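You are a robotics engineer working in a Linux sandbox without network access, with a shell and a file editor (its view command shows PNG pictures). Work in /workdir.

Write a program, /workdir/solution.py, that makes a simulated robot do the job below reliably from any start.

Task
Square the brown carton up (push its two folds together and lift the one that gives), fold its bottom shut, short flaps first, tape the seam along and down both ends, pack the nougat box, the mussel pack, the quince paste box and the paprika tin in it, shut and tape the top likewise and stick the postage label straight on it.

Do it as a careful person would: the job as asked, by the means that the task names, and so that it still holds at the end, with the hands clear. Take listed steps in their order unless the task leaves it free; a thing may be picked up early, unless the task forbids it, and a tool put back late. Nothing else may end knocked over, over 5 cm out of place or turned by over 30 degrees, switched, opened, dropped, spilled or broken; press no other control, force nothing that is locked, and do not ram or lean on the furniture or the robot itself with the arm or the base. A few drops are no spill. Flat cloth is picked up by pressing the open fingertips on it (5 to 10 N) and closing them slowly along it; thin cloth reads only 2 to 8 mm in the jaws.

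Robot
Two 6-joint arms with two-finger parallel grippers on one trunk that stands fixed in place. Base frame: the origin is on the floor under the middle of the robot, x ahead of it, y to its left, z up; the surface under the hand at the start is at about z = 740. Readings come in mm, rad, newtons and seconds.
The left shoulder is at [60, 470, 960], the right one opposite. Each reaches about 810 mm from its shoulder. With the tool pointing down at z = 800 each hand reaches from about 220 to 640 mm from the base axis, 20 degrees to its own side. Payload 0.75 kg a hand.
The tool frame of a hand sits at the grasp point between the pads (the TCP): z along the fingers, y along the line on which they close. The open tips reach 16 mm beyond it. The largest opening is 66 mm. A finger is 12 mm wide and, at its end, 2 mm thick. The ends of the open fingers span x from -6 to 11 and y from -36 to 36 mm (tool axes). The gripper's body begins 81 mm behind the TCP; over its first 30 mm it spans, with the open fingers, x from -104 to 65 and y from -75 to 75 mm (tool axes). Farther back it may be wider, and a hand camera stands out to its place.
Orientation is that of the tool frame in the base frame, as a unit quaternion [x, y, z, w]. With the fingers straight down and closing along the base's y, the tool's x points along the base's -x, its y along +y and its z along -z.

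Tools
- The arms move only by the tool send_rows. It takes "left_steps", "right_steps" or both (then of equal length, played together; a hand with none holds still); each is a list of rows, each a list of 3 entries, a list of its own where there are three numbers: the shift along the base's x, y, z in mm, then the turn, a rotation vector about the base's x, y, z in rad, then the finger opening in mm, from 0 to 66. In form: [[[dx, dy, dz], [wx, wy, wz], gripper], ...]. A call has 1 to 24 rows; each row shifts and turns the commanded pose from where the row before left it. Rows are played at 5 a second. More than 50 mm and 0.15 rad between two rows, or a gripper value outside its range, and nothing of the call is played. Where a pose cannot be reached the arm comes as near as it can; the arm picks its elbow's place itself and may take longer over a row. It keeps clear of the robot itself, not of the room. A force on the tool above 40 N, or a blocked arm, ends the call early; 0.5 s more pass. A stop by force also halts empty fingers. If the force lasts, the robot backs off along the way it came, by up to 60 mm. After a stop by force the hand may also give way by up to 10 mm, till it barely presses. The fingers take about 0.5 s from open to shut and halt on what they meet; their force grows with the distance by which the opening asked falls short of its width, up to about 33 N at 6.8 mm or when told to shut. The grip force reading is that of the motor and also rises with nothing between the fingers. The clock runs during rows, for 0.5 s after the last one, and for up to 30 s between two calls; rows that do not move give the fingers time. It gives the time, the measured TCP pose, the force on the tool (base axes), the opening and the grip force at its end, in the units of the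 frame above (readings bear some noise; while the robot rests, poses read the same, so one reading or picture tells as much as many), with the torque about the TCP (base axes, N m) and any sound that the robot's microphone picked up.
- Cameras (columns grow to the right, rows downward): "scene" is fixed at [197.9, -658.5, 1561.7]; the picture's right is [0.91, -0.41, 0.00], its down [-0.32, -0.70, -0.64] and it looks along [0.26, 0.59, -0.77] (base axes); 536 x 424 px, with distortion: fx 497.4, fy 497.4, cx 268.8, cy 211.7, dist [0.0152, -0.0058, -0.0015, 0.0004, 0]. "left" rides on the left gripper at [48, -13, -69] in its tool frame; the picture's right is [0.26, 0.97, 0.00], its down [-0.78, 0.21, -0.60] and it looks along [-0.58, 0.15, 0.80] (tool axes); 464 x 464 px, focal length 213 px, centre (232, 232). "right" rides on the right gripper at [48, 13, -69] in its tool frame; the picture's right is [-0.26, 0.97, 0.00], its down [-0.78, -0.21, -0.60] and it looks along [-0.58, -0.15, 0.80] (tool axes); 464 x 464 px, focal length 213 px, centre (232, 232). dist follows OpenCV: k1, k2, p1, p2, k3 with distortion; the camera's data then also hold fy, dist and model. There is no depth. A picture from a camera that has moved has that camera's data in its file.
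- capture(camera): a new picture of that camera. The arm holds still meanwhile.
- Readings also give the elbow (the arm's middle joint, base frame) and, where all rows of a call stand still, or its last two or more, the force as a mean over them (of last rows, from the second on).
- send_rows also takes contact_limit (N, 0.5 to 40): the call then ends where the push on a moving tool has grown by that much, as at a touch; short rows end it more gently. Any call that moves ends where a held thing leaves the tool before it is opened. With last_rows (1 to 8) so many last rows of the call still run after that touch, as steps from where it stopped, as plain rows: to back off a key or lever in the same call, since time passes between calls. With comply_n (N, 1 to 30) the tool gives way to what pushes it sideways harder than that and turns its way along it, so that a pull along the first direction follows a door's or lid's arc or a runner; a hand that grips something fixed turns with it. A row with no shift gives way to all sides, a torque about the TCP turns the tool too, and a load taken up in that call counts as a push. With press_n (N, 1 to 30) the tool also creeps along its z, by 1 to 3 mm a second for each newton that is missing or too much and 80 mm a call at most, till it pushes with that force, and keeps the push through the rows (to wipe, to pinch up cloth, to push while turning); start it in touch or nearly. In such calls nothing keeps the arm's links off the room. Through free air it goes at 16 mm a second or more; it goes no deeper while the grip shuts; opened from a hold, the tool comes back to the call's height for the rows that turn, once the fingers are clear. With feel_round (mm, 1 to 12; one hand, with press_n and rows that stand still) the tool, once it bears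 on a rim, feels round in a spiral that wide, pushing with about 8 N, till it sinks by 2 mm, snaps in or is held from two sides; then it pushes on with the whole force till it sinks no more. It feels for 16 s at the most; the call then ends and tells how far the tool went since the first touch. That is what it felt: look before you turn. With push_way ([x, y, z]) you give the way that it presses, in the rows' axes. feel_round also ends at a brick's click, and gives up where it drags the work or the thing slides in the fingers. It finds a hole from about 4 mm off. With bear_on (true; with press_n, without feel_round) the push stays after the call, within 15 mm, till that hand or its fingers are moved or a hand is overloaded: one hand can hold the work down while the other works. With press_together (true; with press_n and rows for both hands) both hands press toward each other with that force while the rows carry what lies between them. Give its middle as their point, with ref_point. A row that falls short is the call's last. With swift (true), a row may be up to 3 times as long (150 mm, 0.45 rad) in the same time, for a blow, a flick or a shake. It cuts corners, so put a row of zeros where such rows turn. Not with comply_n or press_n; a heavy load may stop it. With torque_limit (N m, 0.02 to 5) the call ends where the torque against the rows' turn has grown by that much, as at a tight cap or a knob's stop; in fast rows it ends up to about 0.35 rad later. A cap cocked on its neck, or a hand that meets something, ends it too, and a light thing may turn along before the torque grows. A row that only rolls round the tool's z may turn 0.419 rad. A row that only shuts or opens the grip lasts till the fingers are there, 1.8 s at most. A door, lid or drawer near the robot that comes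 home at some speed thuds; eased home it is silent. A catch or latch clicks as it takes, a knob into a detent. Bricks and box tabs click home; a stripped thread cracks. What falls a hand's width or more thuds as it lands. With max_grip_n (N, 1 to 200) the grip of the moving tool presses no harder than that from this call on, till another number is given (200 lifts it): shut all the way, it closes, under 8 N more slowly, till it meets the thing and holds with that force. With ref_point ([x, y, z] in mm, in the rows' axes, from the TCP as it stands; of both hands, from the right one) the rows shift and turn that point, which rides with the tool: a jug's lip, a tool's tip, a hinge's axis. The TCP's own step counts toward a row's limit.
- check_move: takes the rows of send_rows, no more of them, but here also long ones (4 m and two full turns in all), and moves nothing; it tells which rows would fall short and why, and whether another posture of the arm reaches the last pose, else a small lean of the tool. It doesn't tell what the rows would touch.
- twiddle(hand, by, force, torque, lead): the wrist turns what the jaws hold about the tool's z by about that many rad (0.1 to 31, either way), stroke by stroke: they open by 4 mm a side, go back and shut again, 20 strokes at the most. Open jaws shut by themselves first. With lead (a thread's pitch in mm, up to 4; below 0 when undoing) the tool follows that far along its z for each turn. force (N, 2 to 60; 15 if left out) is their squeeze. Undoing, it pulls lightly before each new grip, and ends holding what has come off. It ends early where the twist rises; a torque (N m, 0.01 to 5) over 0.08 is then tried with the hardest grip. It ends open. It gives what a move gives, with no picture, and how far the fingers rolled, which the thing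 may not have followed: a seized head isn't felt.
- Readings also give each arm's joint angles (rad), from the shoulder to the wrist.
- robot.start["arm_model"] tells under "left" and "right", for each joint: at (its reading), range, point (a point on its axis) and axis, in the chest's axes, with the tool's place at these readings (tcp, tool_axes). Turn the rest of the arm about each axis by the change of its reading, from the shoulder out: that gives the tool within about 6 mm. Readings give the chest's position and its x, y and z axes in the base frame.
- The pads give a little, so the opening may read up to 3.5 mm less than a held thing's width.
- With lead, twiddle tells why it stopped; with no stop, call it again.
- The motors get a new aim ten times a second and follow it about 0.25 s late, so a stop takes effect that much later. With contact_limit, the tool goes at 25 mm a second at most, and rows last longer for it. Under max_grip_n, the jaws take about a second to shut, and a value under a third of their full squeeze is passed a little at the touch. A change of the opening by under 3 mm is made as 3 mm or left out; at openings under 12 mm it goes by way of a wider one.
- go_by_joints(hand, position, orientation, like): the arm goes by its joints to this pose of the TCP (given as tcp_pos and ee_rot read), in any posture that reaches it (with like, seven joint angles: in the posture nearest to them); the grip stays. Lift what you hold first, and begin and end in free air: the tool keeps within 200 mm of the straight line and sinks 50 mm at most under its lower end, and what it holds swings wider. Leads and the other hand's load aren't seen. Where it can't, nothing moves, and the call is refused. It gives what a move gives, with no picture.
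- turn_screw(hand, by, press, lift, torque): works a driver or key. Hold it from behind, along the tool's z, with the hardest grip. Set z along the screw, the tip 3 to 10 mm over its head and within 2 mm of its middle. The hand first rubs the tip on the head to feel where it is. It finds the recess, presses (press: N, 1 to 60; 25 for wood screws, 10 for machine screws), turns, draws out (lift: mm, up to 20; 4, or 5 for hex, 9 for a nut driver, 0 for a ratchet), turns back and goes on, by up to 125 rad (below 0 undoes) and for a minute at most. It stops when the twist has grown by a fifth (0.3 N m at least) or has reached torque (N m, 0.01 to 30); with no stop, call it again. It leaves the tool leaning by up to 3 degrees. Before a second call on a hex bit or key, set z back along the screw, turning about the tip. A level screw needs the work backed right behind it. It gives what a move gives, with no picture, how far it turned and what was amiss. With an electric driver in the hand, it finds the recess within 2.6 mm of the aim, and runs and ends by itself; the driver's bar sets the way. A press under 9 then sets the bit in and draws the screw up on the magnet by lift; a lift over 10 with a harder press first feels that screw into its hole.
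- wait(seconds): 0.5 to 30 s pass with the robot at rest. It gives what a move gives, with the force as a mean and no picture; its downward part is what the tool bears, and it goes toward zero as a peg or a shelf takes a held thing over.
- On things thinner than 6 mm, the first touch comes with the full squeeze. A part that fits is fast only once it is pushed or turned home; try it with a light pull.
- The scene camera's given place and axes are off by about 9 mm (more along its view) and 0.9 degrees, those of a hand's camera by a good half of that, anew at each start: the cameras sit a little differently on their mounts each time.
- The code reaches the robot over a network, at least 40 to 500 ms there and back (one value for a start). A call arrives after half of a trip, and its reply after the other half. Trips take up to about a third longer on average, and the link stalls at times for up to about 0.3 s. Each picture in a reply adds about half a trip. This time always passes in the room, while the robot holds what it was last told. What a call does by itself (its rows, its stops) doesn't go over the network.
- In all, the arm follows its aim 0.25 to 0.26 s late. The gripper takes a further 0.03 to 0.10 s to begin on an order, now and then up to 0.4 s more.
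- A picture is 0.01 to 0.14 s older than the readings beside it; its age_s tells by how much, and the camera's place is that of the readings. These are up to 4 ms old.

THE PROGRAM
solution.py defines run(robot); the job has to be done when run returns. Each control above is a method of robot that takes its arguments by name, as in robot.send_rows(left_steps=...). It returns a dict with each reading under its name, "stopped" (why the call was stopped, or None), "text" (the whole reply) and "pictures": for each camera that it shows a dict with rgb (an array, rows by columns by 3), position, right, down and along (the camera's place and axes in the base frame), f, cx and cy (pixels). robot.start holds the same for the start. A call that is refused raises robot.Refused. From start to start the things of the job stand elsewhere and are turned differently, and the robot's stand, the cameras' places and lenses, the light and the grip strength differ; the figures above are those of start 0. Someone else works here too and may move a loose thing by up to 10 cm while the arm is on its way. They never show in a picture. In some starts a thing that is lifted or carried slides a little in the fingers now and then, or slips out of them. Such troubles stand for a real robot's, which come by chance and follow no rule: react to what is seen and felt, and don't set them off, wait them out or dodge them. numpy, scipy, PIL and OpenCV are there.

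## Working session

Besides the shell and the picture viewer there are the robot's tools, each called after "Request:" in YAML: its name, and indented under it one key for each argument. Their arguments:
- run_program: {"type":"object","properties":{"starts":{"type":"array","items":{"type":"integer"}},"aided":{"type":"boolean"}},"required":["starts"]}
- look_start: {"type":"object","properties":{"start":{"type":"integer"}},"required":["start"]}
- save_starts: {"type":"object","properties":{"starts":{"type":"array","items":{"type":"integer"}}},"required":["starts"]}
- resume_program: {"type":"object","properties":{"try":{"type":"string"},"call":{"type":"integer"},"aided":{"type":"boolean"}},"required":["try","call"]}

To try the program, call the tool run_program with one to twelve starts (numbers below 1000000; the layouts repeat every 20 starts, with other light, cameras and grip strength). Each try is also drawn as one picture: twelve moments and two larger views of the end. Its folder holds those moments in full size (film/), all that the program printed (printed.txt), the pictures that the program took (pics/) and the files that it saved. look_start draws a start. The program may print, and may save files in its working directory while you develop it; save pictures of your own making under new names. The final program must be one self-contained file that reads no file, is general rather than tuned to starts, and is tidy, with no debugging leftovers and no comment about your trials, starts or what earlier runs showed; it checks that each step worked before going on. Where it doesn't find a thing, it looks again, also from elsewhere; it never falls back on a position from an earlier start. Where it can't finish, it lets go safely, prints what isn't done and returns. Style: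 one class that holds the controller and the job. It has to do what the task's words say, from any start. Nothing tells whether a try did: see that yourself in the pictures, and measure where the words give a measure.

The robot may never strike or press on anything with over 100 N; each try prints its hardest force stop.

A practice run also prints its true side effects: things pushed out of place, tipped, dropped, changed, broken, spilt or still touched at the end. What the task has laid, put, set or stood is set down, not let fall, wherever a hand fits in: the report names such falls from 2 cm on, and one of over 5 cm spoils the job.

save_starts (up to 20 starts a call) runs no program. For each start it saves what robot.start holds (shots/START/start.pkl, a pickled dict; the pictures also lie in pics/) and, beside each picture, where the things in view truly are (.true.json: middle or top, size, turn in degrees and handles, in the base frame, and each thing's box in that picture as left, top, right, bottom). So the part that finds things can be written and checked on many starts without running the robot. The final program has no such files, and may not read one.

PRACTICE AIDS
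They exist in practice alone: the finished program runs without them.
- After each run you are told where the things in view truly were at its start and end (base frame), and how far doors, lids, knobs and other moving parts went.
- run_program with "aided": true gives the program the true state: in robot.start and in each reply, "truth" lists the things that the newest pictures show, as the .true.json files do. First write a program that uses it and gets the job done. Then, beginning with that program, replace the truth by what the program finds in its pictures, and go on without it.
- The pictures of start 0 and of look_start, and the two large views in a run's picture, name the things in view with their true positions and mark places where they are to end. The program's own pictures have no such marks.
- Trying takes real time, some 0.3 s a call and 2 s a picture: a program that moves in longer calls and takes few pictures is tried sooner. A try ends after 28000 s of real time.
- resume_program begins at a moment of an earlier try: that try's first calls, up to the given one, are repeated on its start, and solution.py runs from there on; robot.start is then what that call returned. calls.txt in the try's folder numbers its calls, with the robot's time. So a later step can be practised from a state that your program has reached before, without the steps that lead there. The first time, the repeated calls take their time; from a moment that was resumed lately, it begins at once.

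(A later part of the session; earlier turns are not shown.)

```bash
cd /workdir; cat src/40_places.py src/50_square.py
```

```text
    # ------------------------------------------------------------------ finding room for the carton

    def room_for(self, points):
        """How far sets of points stay from the other things, and from hanging too far over the table's edge."""
        room = np.where(points[..., 2] < self.table + 15, points[..., 0] - self.table_edge + 40, 100)
        for name, b in self.world.items():
            if not name.startswith(("carton", "table")):
                room = np.minimum(room, box_distance(b, points))
        return room.min(-1)

    def strain(self, plan, carton):
        """How hard it would be to carry out a plan with the carton there."""
        room = self.room_for(carton_points(carton))
        self.imagine(carton)
        try:
            return sum(stroke.strain for stroke in plan(carton)) + 0.2 * max(25 - room, 0) if room > -3 else np.inf
        except RuntimeError:
            return np.inf
        finally:
            self.imagine(self.carton)

    def best_place(self, plan, usual, spread):
        """The carton at the place (x, y, yaw) that suits a plan best, here or about the usual one, and the strain there."""
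        points = carton_points(put_at(self.carton, 0, 0, 0))
        here = vec(*self.carton.pos[:2], usual[2] + wrap(heading(self.carton.rot[:, 0]) - usual[2], 180))
        best, least, spread = here, self.strain(plan, self.carton), vec(*spread)
        for turn_of_search in range(12):
            wide = np.isinf(least) or not turn_of_search
            places = self.rng.normal(size=(900, 3)) * spread * np.linspace(0, 1, 900)[:, None] ** 0.25
            places += np.array([usual, usual, here] * 300) if wide else best
            room = self.room_for(placed(points, np.insert(places, 2, 0, axis=1)))
            for place in places[room > 3][:40 if wide else 16]:
                strain = self.strain(plan, put_at(self.carton, *place))
                if strain < least:
                    best, least = place, strain
            spread = spread * (1 if np.isinf(least) else 0.6)
            if spread[1] < 8:
                break
        if np.isinf(least):
            raise RuntimeError("there is no room to work on the carton")
        return best, least

    def bring(self, plan, move, usual, spread=(35, 60, 10)):
        """Moves the carton until it stands well for a plan."""
        place, least = self.best_place(plan, usual, spread)
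        for attempt in range(7):
            if self.strain(plan, self.carton) < least + 2.5 + attempt:
                return
            self.attempt(move, put_at(self.carton, *place))

    def reach_toward(self, plan, target):
        """Plans to move the carton to a target, or else as near as it can go; gives where to, and the strokes."""
        def to_go(carton):
            return norm(carton.pos - target.pos) + 150 * norm(rotvec(carton.rot @ target.rot.T))

        def room(carton):
            return min(self.room_for(carton_points(on_the_way(self.carton, carton, part))) for part in (0.25, 0.5, 0.75, 1))

        stops = [on_the_way(self.carton, target, part) for part in (1, 0.75, 0.5, 0.3)]
        stops += [put_at(stop, *vec(*stop.pos[:2], heading(stop.rot[:, 0])) + self.rng.normal(size=3) * (25, 25, 5))
                  for stop in stops * 12]
        least = min(room(self.carton), 2) - 2
        for there in sorted(stops, key=to_go):
            if to_go(there) < 0.85 * to_go(self.carton) and room(there) > least:
                with suppress(RuntimeError):
                    return there, plan(self.carton, there)
        raise RuntimeError("the carton cannot be moved there")

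    def plan_drag(self, flat, target, hands=SIDE):
        """A fingertip of each hand presses on the flat carton; the right one alone can shift it, but not turn it."""
        strokes, path = [], [on_the_way(flat, target, part) for part in (0, 0, 0, 0.5, 1, 1)]
        spots_along = {"left": (-165, -120, -70), "right": (60, 110, 150) if len(hands) > 1 else (0,)}
        for hand in hands:
            rot, tilt, _, _ = tool_options([5, 18, 28, 37, 46], heading(flat.pos - shoulder(hand)) + np.arange(-80, 81, 20))
            i, along, across = grid(np.arange(len(rot)), spots_along[hand], (-108, -70, -30, 10, 50) if hand == "left" else (0,))
            pos = [touching(k.pos + np.outer(along, k.rot[:, 0]) + np.outer(across, k.rot[:, 1]) + (BOARD + z) * Z, Z, rot[i])
                   for k, z in zip(path, (50, 8, 0, 0, 0, 60))]
            strokes.append(self.choose(hand, np.stack(pos, 1), rot[i, None], tilt[i] / 20 + np.abs(across) / 60, 15,
                                       opening=0, touch=("table", "carton", "board")))
        return self.kept_apart(strokes, 2, 4) if len(hands) > 1 else strokes

    def drag(self, target):
        """Slides the flat carton over the table under the fingertips."""
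        try:
            there, strokes = self.reach_toward(self.plan_drag, target)
        except RuntimeError:
            there, strokes = self.reach_toward(lambda *ends: self.plan_drag(*ends, ["right"]),
                                               changed(target, rot=self.carton.rot))
        hands = [stroke.hand for stroke in strokes]
        self.begin(*strokes)
        self.trace(strokes, [1])
        self.settle(*hands)
        self.trace(strokes, [2], 3, pushes=dict.fromkeys(hands, -5 * Z))
        self.trace(strokes, [3, 4], 8)
        self.believe(there)
        self.press(dict.fromkeys(hands, np.zeros(3)), 2)
        self.trace(strokes, [5])
        self.see_anyhow()

    def plan_carry(self, carton, target):
        end, poses, costs = upper_end(carton), [], []
        side, skew, roll = grid([-40, -20, 0, 20, 40], [-45, -30, -15, 0, 15, 30, 45], [0, 180])
        for index in (FRONT, BACK):
            path = []
            for part, lift, back in ((0, 0, 40), (0, 0, 0), (0, 6, 0), (0.33, 6, 0), (0.67, 6, 0), (1, 6, 0), (1, 0, 0),
                                     (1, 0, 45)):
                f = flap(on_the_way(carton, target, part), end, index)
                rot = astride(f, skew, roll)
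                pos = f.hinge + f.way * (FLAP - 12) + f.out * BOARD / 2 + np.outer(side, f.along)
                path.append((pos + lift * Z - back * rot[..., 2], rot))
            poses.append(stacked(path))
            costs.append(np.abs(skew) / 30 + np.abs(side) / 30)
        pos, rot = map(np.concatenate, zip(*poses))
        return self.choose("right", pos, rot, np.concatenate(costs), opening=36, ignore=("carton",))

    def carry(self, target):
        """Moves the open carton by one of its long flaps."""
        there, stroke = self.reach_toward(self.plan_carry, target)
        self.begin(stroke)
        self.settle("right")
        self.trace([stroke], [1], 15)
        self.set_grip("right", 0, max_grip_n=200)
        self.trace([stroke], range(2, 7), 15)
        self.believe(there)
        self.set_grip("right", 36)
        self.trace([stroke], [7])
        self.see_carton(loose=[upper_end(there)])

    def plan_shove(self, carton, target):
        strokes = []
        for hand, tilts, turns, gap in (("left", [35, 45, 55, 65], [-15, 0, 15, 30], 0), ("right", [35, 45, 55], [0], OPEN)):
            outward = -SIDE[hand] * lid(carton)[2]
            rot, tilt, _, _ = tool_options(tilts, heading(-outward) + vec(*turns))
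            path = []
            for part, off, lift in ((0, 30, 60), (0, 12, 0), (0, -3, 0), (0.5, -3, 0), (1, -3, 0), (1, 20, 0), (1, 35, 60)):
                there = on_the_way(carton, target, part)
                swing = there.rot @ carton.rot.T
                rots, normal = swing @ rot if gap else rot, swing @ outward
                path.append((touching(there.pos + (HALF_WIDE + off) * normal + (10 + lift) * Z, normal, rots, gap), rots))
            pos, rot = stacked(path)
            strokes.append(self.choose(hand, pos, rot, np.abs(tilt - 50) / 10, opening=gap, ignore=("carton",)))
        return strokes

    def shove(self, target):
        """Slides the shut carton over the table between both hands."""
        there, strokes = self.reach_toward(self.plan_shove, target)
        left = lid(self.carton)[2]
        self.begin(*strokes)
        self.trace(strokes, [1])
        self.settle(*SIDE)
        self.trace(strokes, [2], 5)
        self.press({hand: 12 * SIDE[hand] * left for hand in SIDE})
        self.trace(strokes, [3, 4], 8, pushes={hand: 12 * SIDE[hand] * lid(there)[2] for hand in SIDE})
        self.believe(there)
        self.press({hand: np.zeros(3) for hand in SIDE})
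        self.trace(strokes, [5, 6])
        self.see_carton()
    # ------------------------------------------------------------------ squaring the carton up

    def plan_open(self, flat):
        """The left tips stop one fold and later its wall; a pad of the right hand pushes the other fold and lifts it."""
        along, across, _ = flat.rot.T
        fold = flat.pos * [1, 1, 0] + self.table * Z - ((LENGTH + WIDTH) / 2 + 10) * along
        rot, tilt, azimuth, roll = tool_options([12, 20, 27, 35, 45, 55], heading(along) + np.arange(-60, 61, 15))
        raised = frame(tilted(np.maximum(tilt, 33), azimuth), x=-Z) @ spin(Z, roll)
        i, side = grid(np.arange(len(rot)), [-36, 0, 36])
        rot, raised, tilt, azimuth, left_side = rot[i], raised[i], tilt[i], azimuth[i], np.outer(side, across)
        low = touching(fold + left_side - 2 * along, -along, rot) + touching(np.zeros(3), Z, rot) + rot @ TIP
        early, late, right_side, roll = grid([12, 18, 24], [25, 35, 45], [-36, 0, 36], [0, 180])
        left, right, room = [], [], 50.0

        def pad(ahead, height, part):
            tool = frame(tilted(early + part * (late - early), heading(-along)), y=along)
            point = fold + ahead * along + np.outer(right_side, across) + height * Z
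            right.append((point - tool @ (TIP + OPEN / 2 * Y), tool @ spin(Z, roll)))

        for ahead, height in ((377, 45), (377, 0), (341, 0)):
            left.append((low + height * Z, rot))
            pad(ahead, height, 0)
        for angle, push, drop, climb in ((9, 20, 0, 0), (14, 28, 0, 0), (28, 18, 0, 0), (42, 10, 2, 0), (55, 6, 4, 0),
                                         (70, 4, 8, 22), (85, 2, 10, 42), (100, 0, 10, 58), (85, 0, 10, 58), (70, 0, 10, 58),
                                         (52, -4, 8, 58)):
            carton = self.opened(flat, angle)
            w = wall(carton, LEFT)
            point = w.middle + left_side + BOARD * w.out + (WIDTH / 2 - climb) * w.along
            left.append((touching(point, w.out, raised), raised) if climb else (low + 2 * Z * (angle > 30), rot))
            room = np.minimum(room, body_room("left", *left[-1], carton_boxes(carton).values()))
            way = vec(LENGTH + WIDTH * np.cos(np.radians(angle)), WIDTH * np.sin(np.radians(angle)))
            pad(*(way - push * unit(way) + (2, -drop)), np.clip((angle - 14) / 50, 0, 1))
        left.append((left[-1][0] + 70 * Z - 30 * along, raised))
        pad(LENGTH + 135, 185, 1)
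        cost = np.abs(tilt - 25) / 25 + np.abs(azimuth - heading(along)) / 25 + np.abs(side) / 30
        cost = np.where(room > 2, cost + np.maximum(10 - room, 0) / 4, np.inf)
        limits = dict(want=12, least=0, touch=("table", "board"), ignore=("carton",))
        return [self.choose("left", *stacked(left), cost, opening=0, **limits),
                self.choose("right", *stacked(right), np.abs(early - 18) / 6 + np.abs(late - 35) / 15 + np.abs(right_side) / 30,
                            **limits)]

    def opened(self, flat, angle=54.0):
        """The carton as it should lie once it is opened."""
        back = 10 + WIDTH / 2 * (1 - np.cos(np.radians(angle)))
        return set_on(changed(flat, pos=flat.pos - back * flat.rot[:, 0], angle=angle), self.table)

    def open_up(self, lift):
        flat, strokes = self.carton, self.plan_open(self.carton)
        self.begin(*strokes)
        self.settle(*SIDE)
        self.glide({s.hand: [(s.pos[1] + 10 * Z, s.rot[1]), (s.pos[1] - 7 * Z, s.rot[1])] for s in strokes}, 7)
        for stroke, above in zip(strokes, (-1.0, lift)):
            stroke.pos[:, 2] += self.pose(stroke.hand)[0][2] + above - stroke.pos[1, 2]
        self.trace(strokes, [1])
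        self.settle("right", tolerance=0.8)
        self.trace(strokes, [2, 3, 4], 5)
        self.trace(strokes, [5], 7)
        if norm(self.pose("right")[0] - self.goal("right")[0]) > 20:
            self.trace(strokes, [3, 2, 1, 0], 10)
            raise RuntimeError("the carton did not open")
        self.trace(strokes, range(6, 11), 7)
        self.call("wait", seconds=3)
        self.trace(strokes, range(11, 14), 7)
        self.believe(self.opened(flat))
        self.trace(strokes, [14])
        self.see_carton(shear=30)

    def plan_stand(self, lying, target):
        """The right hand lifts the upper flap of the near end until the carton stands on its far end."""
        along = lying.rot[:, 0]
        far = flap(target, TOP, FRONT)
        pivot = far.hinge + FLAP * far.way
        side, skew, bend, roll = grid([-60, -30, 0, 30], np.arange(-75, 76, 15), [0, 10, 20, 30], [0, 180])
        start = turned(target, spin(along, 90), pivot)

        def pinch(carton, bend):
            f = flap(carton, BOTTOM, BACK, 0)
            rot = spin(f.along, bend)
            return (f.hinge + rot @ (f.way * (FLAP - 10) + f.out * BOARD / 2) + np.outer(side, f.along),
                    rot @ astride(f, skew, roll))

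        pos, rot = pinch(lying, 0 * bend)[0], pinch(lying, bend)[1]
        path = [(pos - 45 * rot[..., 2], rot), (pos, rot), pinch(lying, bend)]
        for angle in (15, 30, 45, 60, 75, 90):
            carton = turned(target, spin(along, 90 - angle), pivot)
            carton.pos = carton.pos + (lying.pos - start.pos) * max(1 - angle / 60, 0) + 10 * Z * (angle < 60)
            path.append(pinch(carton, bend * max(1 - angle / 45, 0)))
        path.append((path[-1][0] - 45 * path[-1][1][..., 2], path[-1][1]))
        pos, rot = stacked(path)
        cost = bend / 12 + np.abs(skew) / 50 + np.abs(side + 15) / 50
        return [self.choose("right", pos, rot, cost, opening=44, ignore=("carton",))]

    def stood(self, lying):
        carton = set_on(turned(lying, spin(lying.rot[:, 0], -90)), self.table)
        return changed(carton, pos=carton.pos + X * (np.clip(carton.pos[0], self.table_edge + 120, 420) - carton.pos[0]))

    def stand_up(self):
        target = self.stood(self.carton)
        stroke, = self.plan_stand(self.carton, target)
        self.begin(stroke)
        self.settle("right")
        self.trace([stroke], [1], 15)
        self.trace([stroke], [2], 5, grips={"right": 14})
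        self.set_grip("right", 0, max_grip_n=200)
        self.trace([stroke], range(3, 9), 15)
        self.believe(target)
        self.set_grip("right", 36)
        self.trace([stroke], [9])
        self.see_carton(shear=30)

    def plan_bend(self, carton):
        """The right hand holds the back wall by its flap while the left one pushes the folds well past square."""
        angles = [carton.angle] * 2 + list(np.linspace(carton.angle, 150, 7)[1:]) + [115, 90, 72, 72]
        side, skew, roll = grid([-40, -20, 0, 20], [-30, -15, 0, 15, 30, 45], [0, 180])
        tilt, aside, left_roll = grid([40, 50, 60], [-30, -15, 0, 15, 30], [0, 180])
        right, left = [], []
        for j, angle in enumerate(angles):
            there, off = changed(carton, angle=angle), 45 * (j in (0, len(angles) - 1))
            f = flap(there, BOTTOM, BACK, 0)
            rot = astride(f, skew, roll)
            right.append((f.hinge + f.way * (FLAP - 16) + f.out * BOARD / 2 + np.outer(side, f.along)
                          - off * rot[..., 2], rot))
            f = flap(there, BOTTOM, LEFT, 0)
            rot = frame(tilted(tilt, heading(carton.rot[:, 0] - f.out) + aside), x=-Z) @ spin(Z, left_roll)
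            point = f.hinge + 35 * f.way + 36 * f.along + f.out * (BOARD + 10 * (j < 2 or j > 9)) + off * (Z + 0.4 * f.out)
            left.append((touching(point, f.out, rot), rot))
        left, right = (stacked(path) for path in (left, right))
        right = self.choose("right", *right, np.abs(skew - 10) / 30 + np.abs(side + 20) / 40, opening=36, ignore=("carton",))
        left = self.choose("left", *left, np.abs(tilt - 50) / 15 + np.abs(aside) / 30, opening=0, ignore=("carton",))
        return self.kept_apart([right, left], 1, 4, 7)

    def bend_square(self):
        strokes = self.plan_bend(self.carton)
        self.begin(*strokes)
        self.settle(*SIDE)
        self.trace(strokes, [1], 15)
        self.set_grip("right", 0, max_grip_n=200)
        self.trace(strokes, range(2, 8), 8)
        self.call("wait", seconds=5)
        self.trace(strokes, range(8, 11), 10)
        self.believe(changed(self.carton, angle=76.0))
        self.set_grip("right", 36)
        self.trace(strokes, [11])
        self.see_carton(shear=20, loose=[BOTTOM])

    def square_up(self):
        def whole_plan(flat):
            lying = self.opened(flat)
            return self.plan_open(flat) + self.plan_stand(lying, self.stood(lying))

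        for attempt in range(12):
            if self.carton.angle < 20 and self.carton.rot[2, 2] > 0.9:
                self.bring(whole_plan, self.drag, (420, -230, -75), (45, 70, 20))
                self.attempt(self.open_up, (2.0, 0.5, 3.5)[attempt % 3])
            elif self.carton.rot[2, 1] > -0.9:
                self.attempt(self.stand_up)
            elif self.carton.angle < 68:
                self.bring(self.plan_bend, self.carry, (*self.carton.pos[:2], heading(self.carton.rot[:, 0])))
                self.attempt(self.bend_square)
            else:
                return
        raise RuntimeError("the carton does not stand square")
```

```bash
cd /workdir; cat src/60_shut.py src/90_job.py
```

```text
    # ------------------------------------------------------------------ shutting and taping an end

    def plan_crease(self, carton, index):
        """One finger sweeps a short flap in; then both pinch it against its wall, so that it stays down."""
        end = upper_end(carton)
        upright, start = flap(carton, end, index, 0), min(carton.flaps[end, index], 50)
        axis = np.cross(upright.way, -upright.out)
        side, skew, late_skew, roll = grid([-15, 0, 15], [-20, 0, 20], [-30, -15, 0, 15, 30], [0, 180])
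        path, gaps = [], []

        def add(point, tilt, gap, skew, flank=0):
            rot, normal = spin(axis, tilt) @ astride(upright, skew, roll), spin(axis, tilt) @ upright.out
            across = gap / 2 + 0.37 * flank + 2 * (flank > 0)
            path.append((point + np.outer(side, upright.along) + across * normal - (TIP[2] - flank) * rot[..., 2], rot))
            gaps.append(gap)

        for more, least, above, outside in ((0, -90, 45, 6), (0, -90, 10, 6), (10, 12, -8, 0), (20, 30, -8, 0),
                                            (22, 48, -6, 0), (24, 60, -4, 0)):
            f = flap(carton, end, index, max(start + more, least))
            add(f.hinge + BOARD * f.out + FLAP * f.way + above * Z + outside * upright.out, 42, OPEN, skew, 22)
        for angle, tilt, part, spare in ((75, 28, 0, 30), (90, 10, 0.3, 30), (105, -8, 0.7, 30), (122, -20, 1, 12),
                                         (137, -25, 1, 3), (152 if end == BOTTOM else 148, -25, 1, 0)):
            f = flap(carton, end, index, angle)
            point = f.hinge + BOARD * f.out + (50 if angle < 100 else 46) * f.way
            gap = ((upright.hinge - point) @ upright.out + BOARD + spare) / np.cos(np.radians(tilt))
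            add(point - 3 * Z * (angle < 110), tilt, min(OPEN, gap), skew + part * (late_skew - skew))
        for above, tilt in ((-5, -15), (25, -8), (85, -8)):
            add(upright.hinge - 40 * upright.out + above * Z, tilt, OPEN, late_skew)
        pos, rot = stacked(path)
        stroke = self.choose("right", pos, rot, (np.abs(skew) + np.abs(late_skew)) / 20 + np.abs(side) / 30, 14, -5,
                             opening=55, ignore=(f"carton flap {end}{index}",), touch=("carton wall",))
        return changed(stroke, gaps=gaps, opening=OPEN)

    def crease(self, index):
        stroke, end = self.plan_crease(self.carton, index), upper_end(self.carton)
        self.begin(stroke)
        self.trace([stroke], [1])
        self.settle("right")
        self.trace([stroke], range(2, 9), 8)
        for j in (9, 10, 11):
            self.trace([stroke], [j], 8, grips={"right": stroke.gaps[j]})
        self.call("wait", seconds=4)
        self.trace([stroke], [12], 10, grips={"right": OPEN})
        self.trace([stroke], [13, 14])
        before = self.carton
        self.see_carton(changed(folded(before, end, {index: 88}), angle=88.0), loose=[end], shear=9 * (before.angle < 85))

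    def plan_fold(self, carton):
        """Both hands lay the long flaps down together; the left one then goes on to hold them at the seam."""
        end, (top, ahead, left), strokes = upper_end(carton), lid(carton), []
        for hand, tilts, turns, best in (("left", [45, 52, 60, 68], [0, 15, 30], 60), ("right", [35, 45, 55], [-30, -15, 0], 45)):
            index, inward = long_sides(carton)[hand], heading(SIDE[hand] * left)
            rot, tilt, azimuth, _ = tool_options(tilts, inward + vec(*turns))
            start = min(carton.flaps[end, index], 60)
            pos = [on_flap(flap(carton, end, index, angle), 1, rot) - 4 * Z * (angle == 90)
                   for angle in np.r_[start - 20, start - 20, np.linspace(start, 90, 10)]]
            pos[0] = pos[0] - 50 * rot[..., 2] + 20 * Z
            if hand == "left":
                pos.append(pos[-1] + 15 * Z)
                pos += [touching(top - 50 * ahead + aside * left + above * Z, Z, rot)
                        for aside, above in ((-18, 15), (-18, 0), (-18, 17), (52, 17), (52, 0), (80, 60))]
            else:
                pos.append(pos[-1] + 90 * Z - 40 * left)
            strokes.append(self.choose(hand, np.stack(pos, 1), rot[:, None], np.abs(tilt - best) / 10 + np.abs(azimuth - inward) / 40,
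                                       12, 0, opening=0, ignore=(f"carton flap {end}",), touch=("carton wall",)))
        return strokes

    def fold_and_hold(self):
        """Shuts the long flaps and leaves the left hand bearing on them; gives that hand's stroke."""
        end, (left, right) = upper_end(self.carton), self.plan_fold(self.carton)
        self.begin(right, left)
        self.settle(*SIDE)
        self.trace([left, right], [1], 20)
        self.trace([left, right], range(2, 12), 10)
        self.trace([left], [12, 13, 14], 12)
        self.press({"left": -15 * Z})
        self.believe(changed(folded(self.carton, end, dict.fromkeys(range(4), 90)), angle=90.0))
        self.trace([right], [12])
        carton = self.see_carton(loose=[end], hands=["right"])
        if carton.flaps[end, [FRONT, BACK]].min() < 72:
            raise RuntimeError("the long flaps did not shut")
        self.believe(folded(carton, end, dict.fromkeys(range(4), 90)))
        return left

    def plan_gun(self):
        place = self.things["gun"].place
        aside, rot = vec(0, 2, -2, 4, -4, 6, -6), spin(Z, place[3])
        pos = place[:3] + rot @ GUN_GRIP + np.array([(-20, 0, 100), (-20, 0, 40), (0, 0, 0), (0, 0, 20), (0, 0, 120)])
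        return self.choose("right", pos[None], (spin(Z, aside) @ rot @ gun_hold())[:, None], np.abs(aside) / 2, least=-20,
                           opening=60, touch=("gun", "board of gun"))

    def take_gun(self):
        self.grasp("gun", self.approach("gun", self.plan_gun), 22, 200, gun_load())
        self.point["right"] = (ROLLER - GUN_GRIP) @ gun_hold()

    def plan_tape(self, carton):
        marks = [(HALF_LONG + 40, 40, 0), (HALF_LONG + 30, -58, 0), (HALF_LONG + 12, 0, 0), (30, 12, 15), (-10, 12, 28),
                 (-40, 12, 42), (-70, 12, 50), (-HALF_LONG, 12, 58), (-HALF_LONG - 24, -55, 58), (-HALF_LONG - 12, -55, 46),
                 (-HALF_LONG - 35, -50, 35)]
        pos, rot = (np.array([column]) for column in zip(*(gun_pose(carton, *mark) for mark in marks)))
        load, self.load["right"] = self.load["right"], gun_load()
        try:
            return self.choose("right", pos, rot, least=-5, opening=22, ignore=("carton", "gun"))
        finally:
            self.load["right"] = load

    def roll_to(self, *marks, step=8.0, push=None):
        """Moves the gun's roller through marks along the seam, above the lid and of lean; gives what was heard."""
        self.heard = ""
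        self.glide({"right": [gun_pose(self.carton, *mark) for mark in marks]}, step,
                   pushes=None if push is None else {"right": -push * Z})
        return self.heard

    def meet_wall(self, way, height, lean):
        """Brings the roller to an end wall until tape is heard coming off; gives where along the seam that is."""
        for off in range(14, -20, -4):
            if "rip" in self.roll_to((way * (HALF_LONG + off), height, lean)):
                break
        self.roll_to((way * (HALF_LONG + off - 3), height, lean))
        return way * (HALF_LONG + off - 3)

    def lay_tape(self, holding):
        """Rolls the tape up the far wall, along the seam and down the near wall, and cuts it there."""
        edge, down = HALF_LONG, -56
        self.begin(self.plan_tape(self.carton), busy=("left",))
        self.roll_to((edge + 30, down, 0), step=20)
        self.settle("right")
        wall_at = self.meet_wall(1, down, 0)
        self.roll_to((wall_at, -2, 0), (edge + 14, 6, 0), (edge + 12, 20, 2), (edge, 26, 4), (edge - 10, 22, 5))
        self.roll_to((edge - 10, 8, 5), step=4, push=6)
        self.roll_to((30, 8, 15), step=12)
        self.press({"left": np.zeros(3)}, 2)
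        self.trace([holding], [15, 16, 17], 12)
        self.press({"left": -15 * Z}, 2)
        self.roll_to((-10, 8, 28), (-40, 8, 42), (8 - edge, 8, 58), step=12, push=5)
        self.roll_to((4 - edge, 16, 58), push=0)
        self.roll_to((-edge - 14, 18, 58), (-edge - 24, 4, 58), (-edge - 22, -14, 58))
        wall_at = self.meet_wall(-1, -14, 58)
        for deeper in (0, 4, 8):
            self.roll_to((wall_at + deeper, down, 58))
            if "snap" in self.roll_to(*[(wall_at + deeper, down, lean) for lean in (54, 50, 46, 43, 39, 35)]):
                break
        self.roll_to((-edge - 35, -50, 38))
        self.press({"left": np.zeros(3)}, 2)
        self.trace([holding], [18])
        self.shift("right", vec(-10, 0, 110))

    def taped(self):
        """Whether tape shows along the seam and on both end walls."""
        top, ahead, left = lid(self.carton)
        shares = []
        for way in (1, -1):
            views = [self.peek("right", top + way * HALF_LONG * ahead, heading(way * ahead - 0.7 * left), 40, 200)]
            for points in (top + np.outer(way * np.linspace(5, HALF_LONG - 8, 8), ahead),
                           top + way * HALF_LONG * ahead - np.outer([8, 14, 20, 26], Z)):
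                points = points + np.outer([-6, 0, 6], left)[:, None]
                pixels = project(views[0], points)
                known = sample(views[0].clear, pixels) > 0.99
                shares.append((sample(views[0].tone, pixels)[known][:, 2] > 0.5).mean() if known.any() else 1.0)
        return min(shares) > 0.6

    def seal(self):
        holding = self.fold_and_hold()
        for tries_left in (2, 1, 0):
            try:
                self.take_gun()
                break
            except RuntimeError:
                if not tries_left or not self.push["left"].any():
                    raise
                self.withdraw("right")
        self.lay_tape(holding)
        self.put_back("right")
        self.see_carton(loose=[upper_end(self.carton)])

    def shut(self, end):
        """Folds an end shut, short flaps first, and tapes it."""
        def whole_plan(carton):
            down = folded(changed(carton, angle=90.0), end, {LEFT: 88, RIGHT: 88})
            self.imagine(down)
            strokes = [self.plan_tape(down), *self.plan_fold(down)]
            strokes += [self.plan_crease(folded(down, end, {index: 0}), index) for index in (RIGHT, LEFT)]
            return strokes + (self.plan_turn(folded(down, end, dict.fromkeys(range(4), 90))) if end == BOTTOM else [])

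        self.bring(whole_plan, self.carry, (375, -165, -20))
        for _ in range(10):
            flaps = self.carton.flaps[end]
            if flaps[[FRONT, BACK]].min() > 78:
                self.believe(folded(self.carton, end, dict.fromkeys(range(4), 90)))
                if self.taped():
                    return
                self.attempt(self.seal)
            elif flaps[[RIGHT, LEFT]].min() < 78 and flaps[[FRONT, BACK]].max() < 25:
                self.attempt(self.crease, RIGHT if flaps[RIGHT] < 78 else LEFT)
            else:
                if self.strain(whole_plan, self.carton) == np.inf and flaps[[FRONT, BACK]].max() < 25:
                    self.bring(whole_plan, self.carry, (375, -165, -20))
                self.attempt(self.seal)
        raise RuntimeError("the end is not shut and taped")

    # ------------------------------------------------------------------ turning the carton over

    def plan_turn(self, carton):
        """The hands squeeze the long walls; the right one rolls the carton over about the left one's tip."""
        across = carton.rot[:, 2] * np.sign(carton.rot[1, 2])
        ahead, first = np.cross(across, Z), 0 if carton.rot[2, 1] < -0.7 else 90
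        ways = [-1, 1] if first == 0 else [np.sign(np.cross(carton.rot[:, 1], Z) @ across)]
        middle = carton.pos + 8 * carton.rot[:, 1]
        marks = [(middle + 60 * Z, 30, first), (middle, 12, first), (middle, 0, first)]
        for angle in range(first, 181, 15):
            rolled = set_on(turned(carton, spin(across, ways[0] * (angle - first))), self.table + 12)
            height = max((rolled.pos + 8 * rolled.rot[:, 1])[2], self.table + 138 * (angle == 90))
            marks.append((middle * [1, 1, 0] + height * Z, 0, angle))
        low = marks[-1][0] - 13 * Z
        marks += [(low, 0, 180), (low, 25, 180), (low + 40 * Z, 40, 180)]
        rot, tilt, azimuth, _ = tool_options([35, 45, 55, 65], heading(-across) + vec(-15, 0, 15, 30))
        pos = np.stack([touching(centre + (HALF_WIDE + off) * across, across, rot) for centre, off, _ in marks], 1)
        left = self.choose("left", pos, rot[:, None], np.abs(tilt - 55) / 10 + np.abs(azimuth - heading(-across)) / 30,
                           opening=0, ignore=("carton",))
        early, late, aside, way, roll = grid([15, 25, 35], [25, 35, 45], [-20, 0, 20], ways, [0, 180])
        path = []
        for centre, off, angle in marks:
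            tips = spin(across, way * angle) @ ahead
            dip = np.tan(np.radians((early if angle < 90 else late) * abs(np.cos(np.radians(angle)))))
            fingers = across - np.outer(dip, Z) + np.outer(np.tan(np.radians(aside * np.sin(np.radians(angle)))), ahead)
            rot = frame(fingers - tips * (fingers * tips).sum(-1, keepdims=True), y=tips) @ spin(Z, roll)
            path.append((touching(centre - (HALF_WIDE + off) * across, -across, rot, OPEN), rot))
        pos, rot = stacked(path)
        right = self.choose("right", pos, rot, (early + late + np.abs(aside)) / 20, ignore=("carton",))
        return [left, changed(right, axis=across * way[right.index], angle=180 - first)]

    def roll_over(self):
        start, strokes = self.carton, self.plan_turn(self.carton)
        across, last = start.rot[:, 2] * np.sign(start.rot[1, 2]), len(strokes[0].pos) - 1
        self.begin(*strokes)
        self.trace(strokes, [1])
        self.settle(*SIDE)
        self.trace(strokes, [2], 5)
        self.press({hand: 18 * SIDE[hand] * across for hand in SIDE})
        for stroke in strokes:
            stroke.pos += across * ((self.pose(stroke.hand)[0] - self.goal(stroke.hand)[0]) @ across)
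        for j in range(3, last - 1):
            self.trace(strokes, [j], 12)
            if sum(SIDE[h] * (self.pose(h)[0] - self.goal(h)[0]) @ across for h in SIDE) > 22:
                self.press({hand: np.zeros(3) for hand in SIDE})
                self.glide({h: [(self.goal(h)[0] - 30 * SIDE[h] * across, self.goal(h)[1])] for h in SIDE})
                raise RuntimeError("the carton slid from the hands")
        self.believe(set_on(turned(start, spin(strokes[1].axis, strokes[1].angle)), self.table))
        self.press({hand: np.zeros(3) for hand in SIDE})
        self.trace(strokes, [last - 1, last])
        self.see_carton(loose=[TOP])

    def turn_over(self):
        for _ in range(5):
            if self.carton.rot[2, 1] > 0.9:
                return
            if self.strain(self.plan_turn, self.carton) == np.inf:
                self.bring(self.plan_turn, self.shove, (375, -165, -10))
            self.attempt(self.roll_over)
        raise RuntimeError("the carton does not stand on its bottom")
    # ------------------------------------------------------------------ the job

    def steps(self):
        return {"looking over the table": self.survey,
                "squaring the carton up": self.square_up,
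                "shutting and taping its bottom": lambda: self.shut(BOTTOM),
                "turning it over": self.turn_over,
                "packing it": self.pack,
                "shutting and taping its top": lambda: self.shut(TOP),
                "sticking the label on": self.stick_label}

    def work(self):
        steps = self.steps()
        try:
            for name in list(steps):
                steps[name]()
                del steps[name]
        except self.troubles as trouble:
            print(f"Stopped, as {trouble}. Not done: {', '.join(steps)}.")
        self.free_hands()
        for hand in SIDE:
            with suppress(*self.troubles):
                self.rest(hand)


def run(robot):
    Packer(robot).work()
```

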